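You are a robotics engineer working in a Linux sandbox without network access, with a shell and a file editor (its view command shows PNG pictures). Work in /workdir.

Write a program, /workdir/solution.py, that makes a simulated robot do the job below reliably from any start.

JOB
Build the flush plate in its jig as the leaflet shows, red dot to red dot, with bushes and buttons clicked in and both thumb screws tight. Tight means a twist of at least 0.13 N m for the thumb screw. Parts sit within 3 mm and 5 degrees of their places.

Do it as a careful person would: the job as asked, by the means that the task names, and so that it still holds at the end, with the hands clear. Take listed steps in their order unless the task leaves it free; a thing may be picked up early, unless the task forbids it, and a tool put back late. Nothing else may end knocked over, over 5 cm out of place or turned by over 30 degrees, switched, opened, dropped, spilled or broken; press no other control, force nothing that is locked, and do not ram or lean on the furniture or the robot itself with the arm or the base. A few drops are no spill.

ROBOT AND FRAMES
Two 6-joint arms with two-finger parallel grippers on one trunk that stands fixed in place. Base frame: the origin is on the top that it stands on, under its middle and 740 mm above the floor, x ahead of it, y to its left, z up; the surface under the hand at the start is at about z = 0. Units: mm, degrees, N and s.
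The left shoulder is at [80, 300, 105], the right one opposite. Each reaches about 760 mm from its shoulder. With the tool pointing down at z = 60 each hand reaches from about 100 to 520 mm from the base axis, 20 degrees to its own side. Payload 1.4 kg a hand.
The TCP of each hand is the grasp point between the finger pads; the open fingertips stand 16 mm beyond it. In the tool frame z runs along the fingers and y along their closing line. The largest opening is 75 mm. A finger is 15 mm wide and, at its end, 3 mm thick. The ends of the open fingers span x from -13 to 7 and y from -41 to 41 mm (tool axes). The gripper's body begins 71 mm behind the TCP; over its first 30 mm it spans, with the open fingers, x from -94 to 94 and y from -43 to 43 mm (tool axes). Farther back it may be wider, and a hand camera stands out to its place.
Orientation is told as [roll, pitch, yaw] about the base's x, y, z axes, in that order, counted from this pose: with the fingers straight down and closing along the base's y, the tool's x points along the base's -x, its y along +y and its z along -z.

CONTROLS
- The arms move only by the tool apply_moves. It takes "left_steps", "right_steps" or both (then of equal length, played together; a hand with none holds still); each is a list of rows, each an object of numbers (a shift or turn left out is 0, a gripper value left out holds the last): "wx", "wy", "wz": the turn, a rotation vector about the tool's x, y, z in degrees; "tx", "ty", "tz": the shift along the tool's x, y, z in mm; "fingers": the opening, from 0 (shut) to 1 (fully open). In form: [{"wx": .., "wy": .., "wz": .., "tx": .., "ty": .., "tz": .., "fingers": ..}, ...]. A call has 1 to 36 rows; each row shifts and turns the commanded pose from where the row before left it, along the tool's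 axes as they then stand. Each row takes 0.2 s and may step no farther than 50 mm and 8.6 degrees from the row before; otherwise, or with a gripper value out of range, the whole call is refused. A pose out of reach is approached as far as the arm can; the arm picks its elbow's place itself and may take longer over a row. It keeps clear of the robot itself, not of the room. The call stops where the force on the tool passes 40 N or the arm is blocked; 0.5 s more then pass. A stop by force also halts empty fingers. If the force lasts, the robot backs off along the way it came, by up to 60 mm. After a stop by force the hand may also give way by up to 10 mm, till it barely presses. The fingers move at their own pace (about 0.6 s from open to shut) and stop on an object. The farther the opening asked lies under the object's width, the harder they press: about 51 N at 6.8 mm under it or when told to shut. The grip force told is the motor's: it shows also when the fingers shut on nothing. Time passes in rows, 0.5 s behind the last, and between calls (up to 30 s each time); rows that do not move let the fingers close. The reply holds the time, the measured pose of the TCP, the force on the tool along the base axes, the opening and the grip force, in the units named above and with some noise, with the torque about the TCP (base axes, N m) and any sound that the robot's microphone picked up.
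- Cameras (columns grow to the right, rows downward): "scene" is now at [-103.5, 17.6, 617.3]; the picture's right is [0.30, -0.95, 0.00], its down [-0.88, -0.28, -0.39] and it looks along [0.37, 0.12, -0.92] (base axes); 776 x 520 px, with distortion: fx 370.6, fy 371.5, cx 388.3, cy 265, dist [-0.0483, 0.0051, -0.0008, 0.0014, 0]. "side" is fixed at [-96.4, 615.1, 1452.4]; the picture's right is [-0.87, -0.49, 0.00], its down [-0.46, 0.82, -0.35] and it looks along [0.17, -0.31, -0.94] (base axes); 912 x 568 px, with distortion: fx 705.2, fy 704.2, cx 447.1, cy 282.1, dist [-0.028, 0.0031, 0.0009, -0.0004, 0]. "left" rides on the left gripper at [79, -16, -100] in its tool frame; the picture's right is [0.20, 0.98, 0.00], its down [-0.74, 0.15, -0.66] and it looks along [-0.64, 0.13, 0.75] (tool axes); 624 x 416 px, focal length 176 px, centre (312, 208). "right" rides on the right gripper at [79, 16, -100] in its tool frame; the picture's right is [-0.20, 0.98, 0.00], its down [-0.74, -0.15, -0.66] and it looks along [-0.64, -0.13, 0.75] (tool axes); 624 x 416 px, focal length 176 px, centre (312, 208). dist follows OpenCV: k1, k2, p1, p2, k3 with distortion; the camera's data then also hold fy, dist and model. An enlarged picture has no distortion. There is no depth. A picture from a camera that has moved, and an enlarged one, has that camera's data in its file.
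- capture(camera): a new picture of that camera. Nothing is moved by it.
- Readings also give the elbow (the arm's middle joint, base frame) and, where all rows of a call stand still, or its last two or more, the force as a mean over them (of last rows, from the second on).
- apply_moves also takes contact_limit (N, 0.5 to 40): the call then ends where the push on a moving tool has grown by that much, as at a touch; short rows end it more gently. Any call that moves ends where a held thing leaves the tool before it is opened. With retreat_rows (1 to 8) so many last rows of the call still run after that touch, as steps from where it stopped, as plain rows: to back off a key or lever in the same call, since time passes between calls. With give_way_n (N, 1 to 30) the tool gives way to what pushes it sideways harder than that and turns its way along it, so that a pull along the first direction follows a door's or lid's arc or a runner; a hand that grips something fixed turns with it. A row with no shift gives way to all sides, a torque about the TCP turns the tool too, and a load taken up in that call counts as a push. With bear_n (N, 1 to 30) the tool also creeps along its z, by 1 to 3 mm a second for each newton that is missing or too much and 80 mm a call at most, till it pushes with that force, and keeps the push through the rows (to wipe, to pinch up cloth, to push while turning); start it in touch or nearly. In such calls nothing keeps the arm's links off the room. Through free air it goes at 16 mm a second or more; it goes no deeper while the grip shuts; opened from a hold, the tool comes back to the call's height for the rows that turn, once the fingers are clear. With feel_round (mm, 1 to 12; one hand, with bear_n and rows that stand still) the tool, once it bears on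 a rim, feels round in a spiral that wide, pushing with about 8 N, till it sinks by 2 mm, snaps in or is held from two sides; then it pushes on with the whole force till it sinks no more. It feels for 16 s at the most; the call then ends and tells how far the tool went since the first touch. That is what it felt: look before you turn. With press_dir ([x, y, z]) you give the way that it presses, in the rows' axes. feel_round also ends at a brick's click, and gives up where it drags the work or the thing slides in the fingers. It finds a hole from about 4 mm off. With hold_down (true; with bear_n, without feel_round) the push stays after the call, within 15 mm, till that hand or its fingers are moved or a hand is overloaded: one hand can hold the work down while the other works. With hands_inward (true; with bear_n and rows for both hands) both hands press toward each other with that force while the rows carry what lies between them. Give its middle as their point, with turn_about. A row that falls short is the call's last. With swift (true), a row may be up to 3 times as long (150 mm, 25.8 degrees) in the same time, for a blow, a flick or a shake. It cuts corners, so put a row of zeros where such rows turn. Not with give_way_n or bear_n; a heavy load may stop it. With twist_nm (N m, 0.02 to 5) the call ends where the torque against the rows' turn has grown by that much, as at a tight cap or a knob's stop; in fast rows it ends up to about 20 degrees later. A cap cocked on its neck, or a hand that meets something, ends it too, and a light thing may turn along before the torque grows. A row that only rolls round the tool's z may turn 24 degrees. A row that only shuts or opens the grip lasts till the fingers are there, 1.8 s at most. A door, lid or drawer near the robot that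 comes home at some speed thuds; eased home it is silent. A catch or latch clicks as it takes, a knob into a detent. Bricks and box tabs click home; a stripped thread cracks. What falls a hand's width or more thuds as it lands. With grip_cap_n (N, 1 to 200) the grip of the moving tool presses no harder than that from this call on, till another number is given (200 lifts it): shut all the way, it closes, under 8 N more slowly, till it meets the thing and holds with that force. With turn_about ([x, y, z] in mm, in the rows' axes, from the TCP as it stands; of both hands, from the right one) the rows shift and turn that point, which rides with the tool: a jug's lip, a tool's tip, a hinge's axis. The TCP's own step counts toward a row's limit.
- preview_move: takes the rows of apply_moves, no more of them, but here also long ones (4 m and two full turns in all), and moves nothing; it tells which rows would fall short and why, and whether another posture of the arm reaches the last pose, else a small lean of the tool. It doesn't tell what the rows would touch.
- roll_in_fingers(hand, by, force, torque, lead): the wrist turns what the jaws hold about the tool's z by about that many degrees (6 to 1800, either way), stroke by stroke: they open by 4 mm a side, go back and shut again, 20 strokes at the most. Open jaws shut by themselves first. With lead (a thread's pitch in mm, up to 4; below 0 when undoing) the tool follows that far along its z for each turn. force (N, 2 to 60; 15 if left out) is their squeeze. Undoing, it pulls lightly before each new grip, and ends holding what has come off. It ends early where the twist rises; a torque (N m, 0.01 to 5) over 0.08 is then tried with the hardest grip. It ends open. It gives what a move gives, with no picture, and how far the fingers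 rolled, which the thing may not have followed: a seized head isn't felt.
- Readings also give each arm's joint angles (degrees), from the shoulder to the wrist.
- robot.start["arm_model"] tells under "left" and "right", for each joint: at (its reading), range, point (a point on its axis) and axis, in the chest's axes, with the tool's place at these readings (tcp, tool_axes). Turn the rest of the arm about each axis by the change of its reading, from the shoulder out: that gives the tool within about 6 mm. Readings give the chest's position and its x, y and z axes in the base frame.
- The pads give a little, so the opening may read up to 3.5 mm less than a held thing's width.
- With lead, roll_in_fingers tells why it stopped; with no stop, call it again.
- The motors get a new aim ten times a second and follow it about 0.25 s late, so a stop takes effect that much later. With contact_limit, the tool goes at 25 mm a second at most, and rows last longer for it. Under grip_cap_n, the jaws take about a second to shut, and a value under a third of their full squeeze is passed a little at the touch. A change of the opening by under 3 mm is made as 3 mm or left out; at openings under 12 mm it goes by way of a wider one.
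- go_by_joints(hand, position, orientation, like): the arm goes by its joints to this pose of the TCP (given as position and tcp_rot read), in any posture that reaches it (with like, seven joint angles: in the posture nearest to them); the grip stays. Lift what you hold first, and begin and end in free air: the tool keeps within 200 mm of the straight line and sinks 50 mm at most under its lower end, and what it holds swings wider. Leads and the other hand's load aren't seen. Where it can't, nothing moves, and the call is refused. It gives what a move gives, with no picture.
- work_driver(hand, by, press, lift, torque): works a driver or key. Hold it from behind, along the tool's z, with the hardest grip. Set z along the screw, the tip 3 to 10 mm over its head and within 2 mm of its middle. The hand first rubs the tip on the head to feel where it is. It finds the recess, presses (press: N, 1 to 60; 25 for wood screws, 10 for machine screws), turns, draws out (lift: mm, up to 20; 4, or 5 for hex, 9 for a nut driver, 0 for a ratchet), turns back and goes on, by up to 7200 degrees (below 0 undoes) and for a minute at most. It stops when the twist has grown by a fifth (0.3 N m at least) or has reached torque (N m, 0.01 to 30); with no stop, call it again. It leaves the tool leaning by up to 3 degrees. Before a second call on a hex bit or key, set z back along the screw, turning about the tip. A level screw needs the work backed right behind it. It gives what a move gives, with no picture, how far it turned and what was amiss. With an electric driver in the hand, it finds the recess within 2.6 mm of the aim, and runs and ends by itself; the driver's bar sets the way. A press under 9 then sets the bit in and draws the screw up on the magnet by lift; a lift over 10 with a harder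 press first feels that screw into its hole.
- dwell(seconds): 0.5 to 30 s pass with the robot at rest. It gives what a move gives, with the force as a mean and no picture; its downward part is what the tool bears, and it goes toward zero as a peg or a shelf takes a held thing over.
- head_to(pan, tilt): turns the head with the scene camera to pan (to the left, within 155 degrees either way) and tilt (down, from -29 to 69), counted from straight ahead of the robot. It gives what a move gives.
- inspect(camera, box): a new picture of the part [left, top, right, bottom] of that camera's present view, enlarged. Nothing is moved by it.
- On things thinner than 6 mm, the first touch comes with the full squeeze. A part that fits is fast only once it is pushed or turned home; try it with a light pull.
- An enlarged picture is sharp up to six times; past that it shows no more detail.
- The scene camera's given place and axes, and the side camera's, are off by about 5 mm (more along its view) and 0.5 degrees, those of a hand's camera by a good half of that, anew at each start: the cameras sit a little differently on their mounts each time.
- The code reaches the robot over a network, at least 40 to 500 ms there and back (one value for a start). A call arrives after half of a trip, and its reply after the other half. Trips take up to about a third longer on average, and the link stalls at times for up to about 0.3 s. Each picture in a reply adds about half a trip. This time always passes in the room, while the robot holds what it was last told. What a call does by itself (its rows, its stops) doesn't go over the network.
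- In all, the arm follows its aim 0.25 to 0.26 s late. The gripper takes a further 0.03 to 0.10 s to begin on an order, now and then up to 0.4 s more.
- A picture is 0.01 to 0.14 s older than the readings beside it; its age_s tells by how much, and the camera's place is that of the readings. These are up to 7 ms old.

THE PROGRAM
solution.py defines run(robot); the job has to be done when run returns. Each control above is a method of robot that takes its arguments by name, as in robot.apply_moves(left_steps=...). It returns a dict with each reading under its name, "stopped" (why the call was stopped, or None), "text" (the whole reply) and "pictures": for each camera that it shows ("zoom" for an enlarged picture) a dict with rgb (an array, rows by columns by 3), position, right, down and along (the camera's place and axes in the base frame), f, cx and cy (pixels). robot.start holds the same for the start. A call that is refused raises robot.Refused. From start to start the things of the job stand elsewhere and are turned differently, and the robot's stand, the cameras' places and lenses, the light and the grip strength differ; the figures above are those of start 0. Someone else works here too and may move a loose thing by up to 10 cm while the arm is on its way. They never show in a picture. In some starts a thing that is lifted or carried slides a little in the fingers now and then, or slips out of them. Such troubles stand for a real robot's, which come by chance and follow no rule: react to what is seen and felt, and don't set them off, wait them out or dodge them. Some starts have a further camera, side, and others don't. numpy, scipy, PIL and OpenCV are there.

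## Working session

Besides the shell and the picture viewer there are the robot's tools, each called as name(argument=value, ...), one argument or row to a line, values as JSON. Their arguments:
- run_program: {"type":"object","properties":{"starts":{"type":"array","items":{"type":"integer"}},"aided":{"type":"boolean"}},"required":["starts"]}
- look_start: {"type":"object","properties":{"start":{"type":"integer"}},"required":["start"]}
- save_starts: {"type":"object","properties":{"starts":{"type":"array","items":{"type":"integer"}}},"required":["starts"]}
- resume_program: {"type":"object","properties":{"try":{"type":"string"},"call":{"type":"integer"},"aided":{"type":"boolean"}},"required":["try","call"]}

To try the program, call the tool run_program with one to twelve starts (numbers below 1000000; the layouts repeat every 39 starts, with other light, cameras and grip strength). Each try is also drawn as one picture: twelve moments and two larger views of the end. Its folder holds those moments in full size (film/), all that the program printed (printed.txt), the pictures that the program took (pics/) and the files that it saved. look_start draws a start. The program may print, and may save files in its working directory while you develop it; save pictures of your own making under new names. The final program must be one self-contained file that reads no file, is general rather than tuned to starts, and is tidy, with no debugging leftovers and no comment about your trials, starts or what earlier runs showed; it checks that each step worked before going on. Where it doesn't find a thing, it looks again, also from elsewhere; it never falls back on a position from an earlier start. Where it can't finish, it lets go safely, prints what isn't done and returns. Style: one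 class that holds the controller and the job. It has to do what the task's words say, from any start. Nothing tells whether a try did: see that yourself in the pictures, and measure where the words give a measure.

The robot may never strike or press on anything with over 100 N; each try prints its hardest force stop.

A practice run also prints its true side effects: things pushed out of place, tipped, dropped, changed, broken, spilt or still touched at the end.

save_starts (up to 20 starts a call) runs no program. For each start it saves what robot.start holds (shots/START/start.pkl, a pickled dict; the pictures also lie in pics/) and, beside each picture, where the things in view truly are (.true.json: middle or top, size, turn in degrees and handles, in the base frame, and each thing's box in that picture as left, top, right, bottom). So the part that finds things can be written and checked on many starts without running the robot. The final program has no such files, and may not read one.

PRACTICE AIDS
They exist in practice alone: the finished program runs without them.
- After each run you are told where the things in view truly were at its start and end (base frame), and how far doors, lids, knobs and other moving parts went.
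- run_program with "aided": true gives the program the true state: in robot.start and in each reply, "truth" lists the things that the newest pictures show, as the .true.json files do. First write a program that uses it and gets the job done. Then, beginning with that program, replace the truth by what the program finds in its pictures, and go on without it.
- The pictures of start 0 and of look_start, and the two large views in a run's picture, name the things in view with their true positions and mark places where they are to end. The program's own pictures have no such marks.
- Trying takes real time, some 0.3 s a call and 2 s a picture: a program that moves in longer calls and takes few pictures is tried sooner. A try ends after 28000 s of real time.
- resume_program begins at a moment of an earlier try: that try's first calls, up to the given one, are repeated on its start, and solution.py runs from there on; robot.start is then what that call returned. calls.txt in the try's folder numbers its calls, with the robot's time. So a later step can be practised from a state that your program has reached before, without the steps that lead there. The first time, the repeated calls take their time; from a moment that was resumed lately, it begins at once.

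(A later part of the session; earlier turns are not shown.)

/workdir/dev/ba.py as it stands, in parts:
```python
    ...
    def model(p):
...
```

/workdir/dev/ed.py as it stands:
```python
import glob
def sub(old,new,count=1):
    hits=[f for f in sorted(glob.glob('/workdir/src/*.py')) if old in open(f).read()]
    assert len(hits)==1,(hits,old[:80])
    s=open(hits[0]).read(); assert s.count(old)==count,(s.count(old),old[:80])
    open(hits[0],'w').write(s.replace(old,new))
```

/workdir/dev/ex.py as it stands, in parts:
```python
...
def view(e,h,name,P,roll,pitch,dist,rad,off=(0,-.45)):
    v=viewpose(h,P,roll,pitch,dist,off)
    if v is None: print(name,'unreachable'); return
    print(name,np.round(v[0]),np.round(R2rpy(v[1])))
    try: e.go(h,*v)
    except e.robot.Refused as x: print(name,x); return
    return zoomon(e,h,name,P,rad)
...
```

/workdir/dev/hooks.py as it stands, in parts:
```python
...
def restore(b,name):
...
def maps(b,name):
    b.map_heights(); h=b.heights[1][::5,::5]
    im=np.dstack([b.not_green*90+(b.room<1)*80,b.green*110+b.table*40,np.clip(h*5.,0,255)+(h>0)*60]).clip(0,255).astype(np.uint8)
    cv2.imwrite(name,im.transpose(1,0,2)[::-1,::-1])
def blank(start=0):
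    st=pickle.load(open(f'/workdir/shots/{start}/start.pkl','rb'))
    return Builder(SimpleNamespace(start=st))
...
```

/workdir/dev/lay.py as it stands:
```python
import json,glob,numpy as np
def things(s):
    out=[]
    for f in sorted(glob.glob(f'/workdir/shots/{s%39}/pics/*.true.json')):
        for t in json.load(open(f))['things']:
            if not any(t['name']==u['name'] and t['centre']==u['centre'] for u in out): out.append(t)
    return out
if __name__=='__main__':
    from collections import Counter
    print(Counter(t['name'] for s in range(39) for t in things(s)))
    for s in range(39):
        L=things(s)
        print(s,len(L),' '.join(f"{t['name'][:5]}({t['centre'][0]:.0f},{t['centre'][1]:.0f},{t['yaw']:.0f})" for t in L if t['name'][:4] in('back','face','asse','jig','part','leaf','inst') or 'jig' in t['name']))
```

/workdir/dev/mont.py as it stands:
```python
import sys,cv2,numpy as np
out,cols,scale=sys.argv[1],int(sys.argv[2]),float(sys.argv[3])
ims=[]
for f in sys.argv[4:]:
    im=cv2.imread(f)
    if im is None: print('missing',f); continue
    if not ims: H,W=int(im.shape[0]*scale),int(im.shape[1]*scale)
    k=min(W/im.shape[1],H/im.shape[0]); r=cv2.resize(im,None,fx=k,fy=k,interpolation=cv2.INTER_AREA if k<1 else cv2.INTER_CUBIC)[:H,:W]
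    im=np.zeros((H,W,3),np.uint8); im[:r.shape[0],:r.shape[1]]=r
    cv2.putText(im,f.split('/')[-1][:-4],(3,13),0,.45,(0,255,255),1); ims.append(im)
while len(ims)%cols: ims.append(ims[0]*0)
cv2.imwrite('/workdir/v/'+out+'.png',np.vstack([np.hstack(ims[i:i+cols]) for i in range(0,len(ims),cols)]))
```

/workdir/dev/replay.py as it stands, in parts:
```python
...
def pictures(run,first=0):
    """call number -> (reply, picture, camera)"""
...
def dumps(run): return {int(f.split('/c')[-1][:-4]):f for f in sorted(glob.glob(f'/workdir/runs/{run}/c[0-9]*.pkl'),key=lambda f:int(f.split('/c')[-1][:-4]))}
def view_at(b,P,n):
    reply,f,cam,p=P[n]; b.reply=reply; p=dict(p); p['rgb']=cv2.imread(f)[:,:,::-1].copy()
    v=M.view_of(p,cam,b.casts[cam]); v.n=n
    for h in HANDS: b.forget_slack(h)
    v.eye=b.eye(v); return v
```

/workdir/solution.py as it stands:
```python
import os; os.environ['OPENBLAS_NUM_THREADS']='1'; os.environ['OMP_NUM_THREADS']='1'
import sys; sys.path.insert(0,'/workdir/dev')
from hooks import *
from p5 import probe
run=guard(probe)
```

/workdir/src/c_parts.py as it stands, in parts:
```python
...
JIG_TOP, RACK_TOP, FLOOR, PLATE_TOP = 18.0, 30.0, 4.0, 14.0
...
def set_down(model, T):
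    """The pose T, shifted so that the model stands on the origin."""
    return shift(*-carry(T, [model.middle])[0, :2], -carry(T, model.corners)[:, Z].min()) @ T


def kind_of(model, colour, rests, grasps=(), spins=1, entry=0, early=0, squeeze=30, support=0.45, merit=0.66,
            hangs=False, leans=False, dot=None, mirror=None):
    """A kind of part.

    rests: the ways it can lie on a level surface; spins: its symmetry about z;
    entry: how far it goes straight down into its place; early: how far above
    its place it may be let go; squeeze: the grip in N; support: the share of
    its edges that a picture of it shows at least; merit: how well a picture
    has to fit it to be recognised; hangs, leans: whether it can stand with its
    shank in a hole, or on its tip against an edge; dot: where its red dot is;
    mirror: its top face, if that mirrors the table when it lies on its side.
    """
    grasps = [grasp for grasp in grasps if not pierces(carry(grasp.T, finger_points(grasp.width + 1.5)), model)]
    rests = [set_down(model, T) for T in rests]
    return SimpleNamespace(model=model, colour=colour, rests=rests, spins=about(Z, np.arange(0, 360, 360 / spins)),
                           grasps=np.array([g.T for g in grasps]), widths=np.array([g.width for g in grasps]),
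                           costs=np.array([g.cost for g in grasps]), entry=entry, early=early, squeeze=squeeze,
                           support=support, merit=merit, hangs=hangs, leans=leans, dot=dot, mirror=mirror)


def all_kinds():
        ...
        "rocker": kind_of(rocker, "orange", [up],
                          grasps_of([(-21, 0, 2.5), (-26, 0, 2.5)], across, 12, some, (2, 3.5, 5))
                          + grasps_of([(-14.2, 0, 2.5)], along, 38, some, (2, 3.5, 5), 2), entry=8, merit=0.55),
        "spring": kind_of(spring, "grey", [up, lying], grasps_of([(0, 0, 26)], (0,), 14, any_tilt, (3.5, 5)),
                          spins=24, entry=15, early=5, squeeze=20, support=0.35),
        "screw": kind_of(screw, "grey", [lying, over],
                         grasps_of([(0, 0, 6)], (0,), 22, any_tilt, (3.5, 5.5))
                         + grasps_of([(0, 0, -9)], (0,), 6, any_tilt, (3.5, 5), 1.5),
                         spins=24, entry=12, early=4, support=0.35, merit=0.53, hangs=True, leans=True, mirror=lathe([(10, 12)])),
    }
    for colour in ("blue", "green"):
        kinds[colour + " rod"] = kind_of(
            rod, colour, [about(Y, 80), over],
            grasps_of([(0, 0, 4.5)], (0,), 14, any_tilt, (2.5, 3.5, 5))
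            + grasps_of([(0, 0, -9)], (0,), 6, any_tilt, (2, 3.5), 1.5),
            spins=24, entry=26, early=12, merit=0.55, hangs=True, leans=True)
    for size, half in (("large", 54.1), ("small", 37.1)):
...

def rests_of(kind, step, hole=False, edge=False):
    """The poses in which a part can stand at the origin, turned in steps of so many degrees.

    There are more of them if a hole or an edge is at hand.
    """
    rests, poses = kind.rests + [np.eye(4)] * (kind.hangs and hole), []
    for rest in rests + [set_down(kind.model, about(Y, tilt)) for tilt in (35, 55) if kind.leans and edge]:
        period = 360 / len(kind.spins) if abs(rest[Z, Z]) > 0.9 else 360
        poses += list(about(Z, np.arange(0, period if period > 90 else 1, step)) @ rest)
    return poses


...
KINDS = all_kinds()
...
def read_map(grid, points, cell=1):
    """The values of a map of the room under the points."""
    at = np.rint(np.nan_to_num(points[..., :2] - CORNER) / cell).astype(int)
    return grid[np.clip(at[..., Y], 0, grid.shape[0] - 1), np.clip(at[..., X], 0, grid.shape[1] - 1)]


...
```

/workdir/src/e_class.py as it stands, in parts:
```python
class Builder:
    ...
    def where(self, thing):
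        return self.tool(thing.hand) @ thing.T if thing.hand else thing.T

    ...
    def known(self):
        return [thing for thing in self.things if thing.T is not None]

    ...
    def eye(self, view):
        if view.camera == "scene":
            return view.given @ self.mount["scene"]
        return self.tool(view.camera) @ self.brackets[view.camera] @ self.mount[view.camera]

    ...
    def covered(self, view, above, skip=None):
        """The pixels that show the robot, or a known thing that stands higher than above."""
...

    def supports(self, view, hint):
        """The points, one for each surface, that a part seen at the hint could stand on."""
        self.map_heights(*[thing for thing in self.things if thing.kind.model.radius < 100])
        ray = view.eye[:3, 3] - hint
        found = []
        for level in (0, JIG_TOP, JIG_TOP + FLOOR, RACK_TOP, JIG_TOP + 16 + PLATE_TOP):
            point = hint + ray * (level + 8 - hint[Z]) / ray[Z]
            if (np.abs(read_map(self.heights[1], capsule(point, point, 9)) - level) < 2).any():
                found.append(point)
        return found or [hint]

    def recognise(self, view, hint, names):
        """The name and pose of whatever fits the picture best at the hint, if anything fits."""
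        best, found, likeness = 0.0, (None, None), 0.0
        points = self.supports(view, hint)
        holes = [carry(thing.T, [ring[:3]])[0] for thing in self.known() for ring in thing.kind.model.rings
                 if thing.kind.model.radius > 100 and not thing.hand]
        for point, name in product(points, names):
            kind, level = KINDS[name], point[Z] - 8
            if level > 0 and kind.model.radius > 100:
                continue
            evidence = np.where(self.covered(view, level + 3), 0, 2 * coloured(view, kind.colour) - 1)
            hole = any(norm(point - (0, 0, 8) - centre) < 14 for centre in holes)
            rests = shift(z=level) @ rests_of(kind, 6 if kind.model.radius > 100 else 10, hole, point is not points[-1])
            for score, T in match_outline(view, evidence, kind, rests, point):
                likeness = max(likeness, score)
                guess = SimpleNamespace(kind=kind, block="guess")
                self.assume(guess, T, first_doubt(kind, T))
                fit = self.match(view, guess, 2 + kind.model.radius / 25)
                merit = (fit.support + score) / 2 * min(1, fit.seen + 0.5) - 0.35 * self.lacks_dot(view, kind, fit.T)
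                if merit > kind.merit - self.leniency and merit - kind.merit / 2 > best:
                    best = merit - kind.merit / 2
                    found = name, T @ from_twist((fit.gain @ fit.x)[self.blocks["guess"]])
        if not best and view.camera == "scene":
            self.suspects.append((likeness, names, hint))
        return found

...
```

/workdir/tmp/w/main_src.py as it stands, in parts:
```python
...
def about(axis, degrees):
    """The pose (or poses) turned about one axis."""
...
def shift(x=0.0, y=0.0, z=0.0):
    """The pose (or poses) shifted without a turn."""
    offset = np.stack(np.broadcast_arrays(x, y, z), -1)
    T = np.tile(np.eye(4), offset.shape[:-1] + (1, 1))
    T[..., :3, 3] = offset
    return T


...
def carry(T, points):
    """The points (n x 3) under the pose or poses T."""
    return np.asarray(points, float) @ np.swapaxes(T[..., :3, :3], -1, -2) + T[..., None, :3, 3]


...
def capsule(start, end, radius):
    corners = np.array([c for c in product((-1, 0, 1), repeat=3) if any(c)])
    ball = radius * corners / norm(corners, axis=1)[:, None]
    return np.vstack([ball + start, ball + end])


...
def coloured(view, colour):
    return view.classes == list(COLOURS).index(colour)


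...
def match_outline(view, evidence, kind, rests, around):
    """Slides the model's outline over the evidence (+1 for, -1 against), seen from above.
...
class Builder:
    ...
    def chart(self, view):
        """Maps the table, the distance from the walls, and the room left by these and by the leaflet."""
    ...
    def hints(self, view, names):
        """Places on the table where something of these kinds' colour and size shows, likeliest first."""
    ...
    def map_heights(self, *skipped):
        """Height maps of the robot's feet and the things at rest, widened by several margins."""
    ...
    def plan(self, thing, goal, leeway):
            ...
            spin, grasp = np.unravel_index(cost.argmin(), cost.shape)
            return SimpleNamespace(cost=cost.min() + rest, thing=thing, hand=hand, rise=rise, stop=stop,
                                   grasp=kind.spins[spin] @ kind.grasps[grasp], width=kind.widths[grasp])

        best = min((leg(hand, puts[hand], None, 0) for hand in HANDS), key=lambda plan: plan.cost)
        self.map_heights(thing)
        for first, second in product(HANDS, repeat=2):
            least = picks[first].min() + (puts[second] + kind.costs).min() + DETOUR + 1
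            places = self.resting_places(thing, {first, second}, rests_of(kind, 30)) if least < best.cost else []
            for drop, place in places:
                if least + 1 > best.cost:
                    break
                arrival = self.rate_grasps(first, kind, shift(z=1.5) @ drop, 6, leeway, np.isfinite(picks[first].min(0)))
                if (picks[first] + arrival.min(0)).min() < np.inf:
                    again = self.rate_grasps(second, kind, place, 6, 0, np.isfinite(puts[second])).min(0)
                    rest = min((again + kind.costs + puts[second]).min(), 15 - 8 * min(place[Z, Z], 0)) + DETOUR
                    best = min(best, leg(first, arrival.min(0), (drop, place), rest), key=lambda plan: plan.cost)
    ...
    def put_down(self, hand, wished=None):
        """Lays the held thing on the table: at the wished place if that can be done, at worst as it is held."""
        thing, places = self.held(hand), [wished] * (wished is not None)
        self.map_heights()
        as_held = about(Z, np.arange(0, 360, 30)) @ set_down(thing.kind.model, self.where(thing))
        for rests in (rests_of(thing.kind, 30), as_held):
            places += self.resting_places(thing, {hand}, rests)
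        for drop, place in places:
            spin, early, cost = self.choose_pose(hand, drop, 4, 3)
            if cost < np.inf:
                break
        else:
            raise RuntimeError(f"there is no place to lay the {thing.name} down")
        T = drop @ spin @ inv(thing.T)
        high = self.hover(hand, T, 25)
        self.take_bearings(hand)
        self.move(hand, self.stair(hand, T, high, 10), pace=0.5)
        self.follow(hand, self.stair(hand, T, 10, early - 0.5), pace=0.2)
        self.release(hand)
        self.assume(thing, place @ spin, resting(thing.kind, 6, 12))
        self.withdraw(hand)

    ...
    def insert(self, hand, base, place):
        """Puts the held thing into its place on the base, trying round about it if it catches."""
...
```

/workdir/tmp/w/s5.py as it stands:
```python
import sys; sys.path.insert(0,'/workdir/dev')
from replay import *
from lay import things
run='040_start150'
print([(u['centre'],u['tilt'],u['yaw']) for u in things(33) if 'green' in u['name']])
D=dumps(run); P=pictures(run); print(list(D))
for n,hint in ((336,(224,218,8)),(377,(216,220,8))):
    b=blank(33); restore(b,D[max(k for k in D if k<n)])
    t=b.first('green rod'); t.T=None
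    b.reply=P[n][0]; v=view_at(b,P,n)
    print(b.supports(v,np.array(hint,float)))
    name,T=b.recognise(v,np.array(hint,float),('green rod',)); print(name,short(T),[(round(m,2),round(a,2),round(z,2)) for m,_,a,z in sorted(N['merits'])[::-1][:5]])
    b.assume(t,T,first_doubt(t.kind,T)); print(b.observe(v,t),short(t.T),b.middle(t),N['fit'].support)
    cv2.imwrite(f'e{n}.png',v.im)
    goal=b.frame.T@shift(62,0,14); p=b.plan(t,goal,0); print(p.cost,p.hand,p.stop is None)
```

View /workdir/v/m.png

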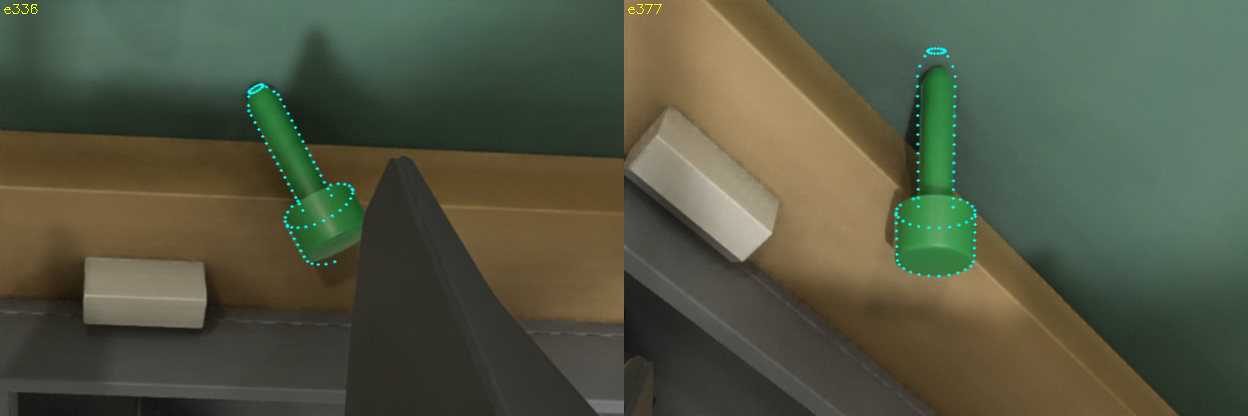

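```bash
cd /workdir; cat > tmp/e10.py <<'E'
import sys; sys.path.insert(0,'/workdir/dev')
from ed import sub
s=open('/workdir/src/e_class.py').read()
a=s.index('    def supports(self'); z=s.index('                likeness = max(likeness, score)')
s=s[:a]+'''    def stances(self, view, hint, kind):
        """The ways in which a part seen at the hint could stand on the surfaces there.

        Each is a point, the poses about it, and the height above which other things would hide the part.
        """
        if kind.model.radius > 100:
            return [(hint, rests_of(kind.rests, kind, 6), 3)]
        holes = [carry(thing.T, [ring[:3]])[0] for thing in self.known() for ring in thing.kind.model.rings
                 if thing.kind.model.radius > 100 and not thing.hand]
        ray, found = view.eye[:3, 3] - hint, []
        for level in (0, JIG_TOP, JIG_TOP + FLOOR, RACK_TOP, JIG_TOP + 16 + PLATE_TOP):
            point = hint + ray * (level + 8 - hint[Z]) / ray[Z]
            near, around = (read_map(self.heights[1], capsule(point, point, reach)) - float(level) for reach in (9, 22))
            if (np.abs(near) < 2).any():
                hangs = kind.hangs and any(norm(point - (0, 0, 8) - centre) < 14 for centre in holes)
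                found.append((point, shift(z=level) @ rests_of(kind.rests + [np.eye(4)] * hangs, kind), level + 3))
            if kind.leans and (np.abs(around) < 2).any() and (around > 8).any():
                found.append((point, shift(z=level) @ rests_of(kind.leans, kind), np.inf))
        return found or [(hint, rests_of(kind.rests, kind), 3)]

    def recognise(self, view, hint, names):
        """The name and pose of whatever fits the picture best at the hint, if anything fits."""
        best, found, likeness = 0.0, (None, None), 0.0
        self.map_heights(*[thing for thing in self.things if thing.kind.model.radius < 100])
        for name, (point, rests, above) in ((n, stance) for n in names for stance in self.stances(view, hint, KINDS[n])):
            kind = KINDS[name]
            evidence = np.where(self.covered(view, above), 0, 2 * coloured(view, kind.colour) - 1)
            for score, T in match_outline(view, evidence, kind, rests, point):
'''+s[z:]
open('/workdir/src/e_class.py','w').write(s)
s=open('/workdir/src/c_parts.py').read()
a=s.index('def rests_of('); z=s.index('        period = 360')
s=s[:a]+'''def rests_of(rests, kind, step=10):
    """These poses of a part at the origin, turned in steps of so many degrees."""
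    poses = []
    for rest in rests:
'''+s[z:]
open('/workdir/src/c_parts.py','w').write(s)
sub('rests_of(kind, 30)','rests_of(kind.rests, kind, 30)')
sub('rests_of(thing.kind, 30)','rests_of(thing.kind.rests, thing.kind, 30)')
sub('leans=False, dot','leans=(), dot')
sub('leans=True','leans=(35, 55)',2)
sub('''    rests = [set_down(model, T) for T in rests]
''','''    rests, leans = [set_down(model, T) for T in rests], [set_down(model, about(Y, tilt)) for tilt in leans]
''')
sub('''    has to fit it to be recognised; hangs, leans: whether it can stand with its
    shank in a hole, or on its tip against an edge; dot: where its red dot is;
    mirror: its top face, if that mirrors the table when it lies on its side.
''','''    has to fit it to be recognised; hangs: whether it can stand with its shank
    in a hole; leans: the tilts at which it may lean on an edge; dot: where its
    red dot is; mirror: its top face, if that mirrors the table when it lies.
''')
E
python3 tmp/e10.py; cd tmp/w; sed -i '/b.supports/d' s5.py; python3 s5.py;  python3 /workdir/dev/mont.py m 2 1 e336.png e377.png
```

```text
[([209.0, 207.0, 15.0], 36, 162.0)]
[47, 70, 110, 331, 373]
green rod [208.1 211.5  22.1] tilt 35.7 yaw 33.6 [(np.float64(0.81), 0.78, np.float64(0.82)), (np.float64(0.79), 0.76, np.float64(0.82)), (np.float64(0.73), 0.78, np.float64(0.57)), (np.float64(0.63), 0.67, np.float64(0.17)), (np.float64(0.62), 0.65, np.float64(0.57))]
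True [208.2 211.4  22.2] tilt 35.8 yaw 39.9 [204.8 207.7  15.2] 0.8326361694170835
3.7810899050805977 left True
green rod [209.5 211.8  21.9] tilt 35.8 yaw 56.9 [(np.float64(0.82), 0.88, np.float64(0.82)), (np.float64(0.79), 0.82, np.float64(0.82)), (np.float64(0.73), 0.77, np.float64(0.57)), (np.float64(0.63), 0.78, np.float64(0.17)), (np.float64(0.62), 0.73, np.float64(0.17))]
True [209.5 211.9  21.7] tilt 35.8 yaw 53.5 [206.1 208.2  14.7] 0.7370269635435338
3.48409982636358 left True
```

View /workdir/v/m.png

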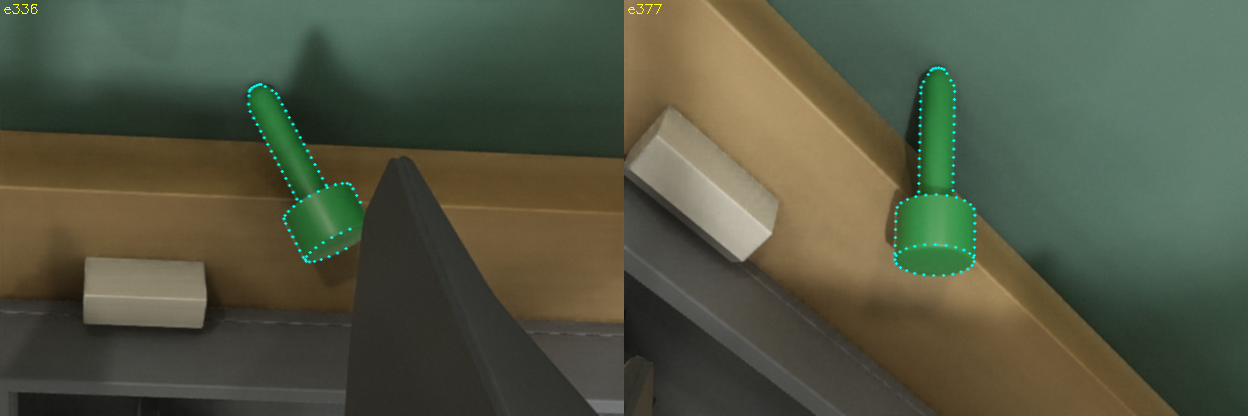

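```bash
cd /workdir/tmp/w; cat > s6.py <<'E'
import sys; sys.path.insert(0,'/workdir/dev')
from replay import *
from lay import things
ims=[]
for run in ('040_start120','040_start154','040_start132','040_start143'):
    s=int(run.split('start')[1])%39
    D=dumps(run); P=pictures(run); b=blank(s); restore(b,D[min(D)])
    b.green[:]=False; b.not_green[:]=False
    keep={t.block:t.T for t in b.things}
    for t in b.things:
        if t.kind.model.radius<30: t.T=None
    W=[n for n in sorted(P) if n<min(D) and P[n][2]=='scene' and P[n][3]['f']<400][:6]
    for n in W: v=view_at(b,P,n); b.chart(v)
    H=[]
    for n in W[3:]: v=view_at(b,P,n); H+=b.hints(v,('bush','screw','spring'))
    for u in things(s):
        if u['name'] in('guide bush','thumb screw') or 'rod' in u['name']:
            c=np.array(u['centre']); r=read_map(b.room,c,CELL)
            if r<90: print(s,u['name'],c,'room',r,'hint',min(norm(h[:2]-c[:2]) for h in H).round())
    maps(b,f'r{s}.png')
E
python3 s6.py;  python3 /workdir/dev/mont.py m 2 1.2 r3.png r37.png r15.png r26.png
```

```text
3 guide bush [524.  54.   9.] room 45.0 hint 10.0
37 blue push rod [407. 171.   5.] room 74.92249 hint 58.0
37 guide bush [449. 145.   9.] room 25.0 hint 9.0
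15 guide bush [435. 166.   9.] room 75.0 hint 8.0
```

View /workdir/v/m.png

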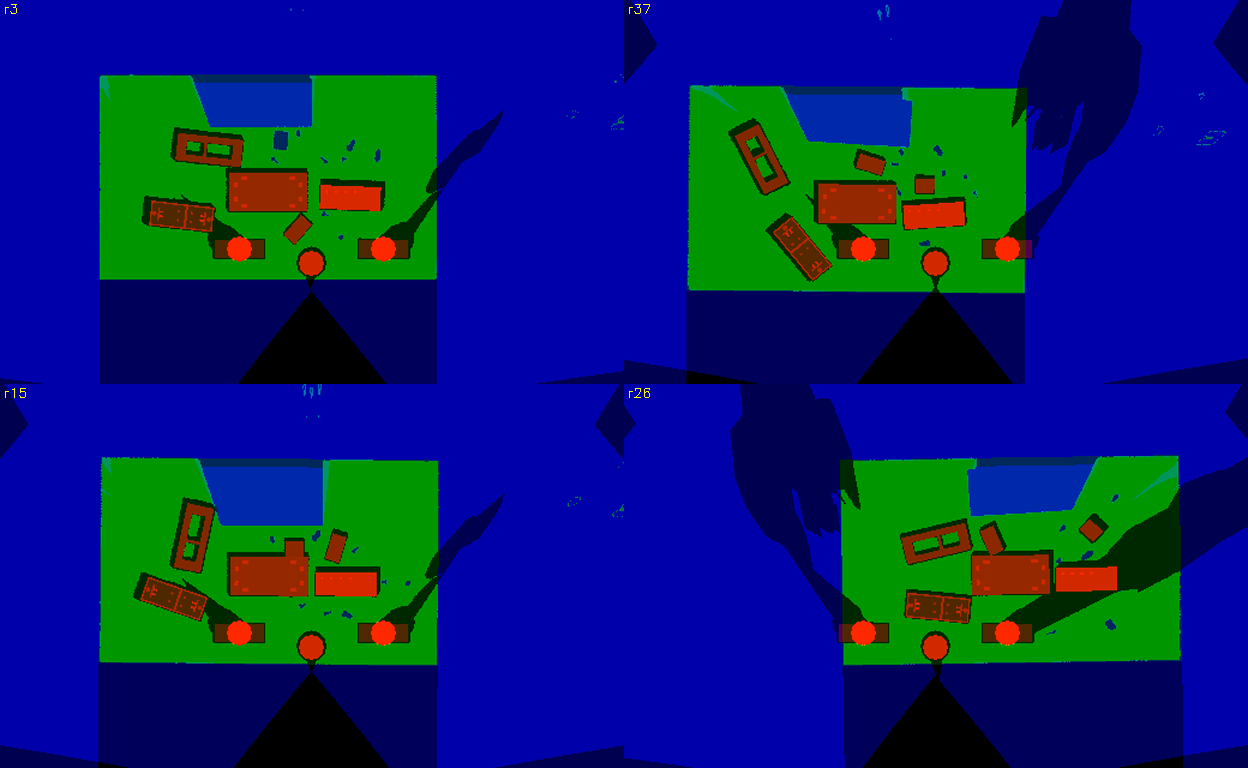

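```bash
cd /workdir; cp dev/head.txt solution.py; echo "run=guard(full)" >> solution.py; cd tmp/w; python3 -c "
import sys; sys.path.insert(0,'/workdir')
import solution; print('ok')"
```

```text
ok
```

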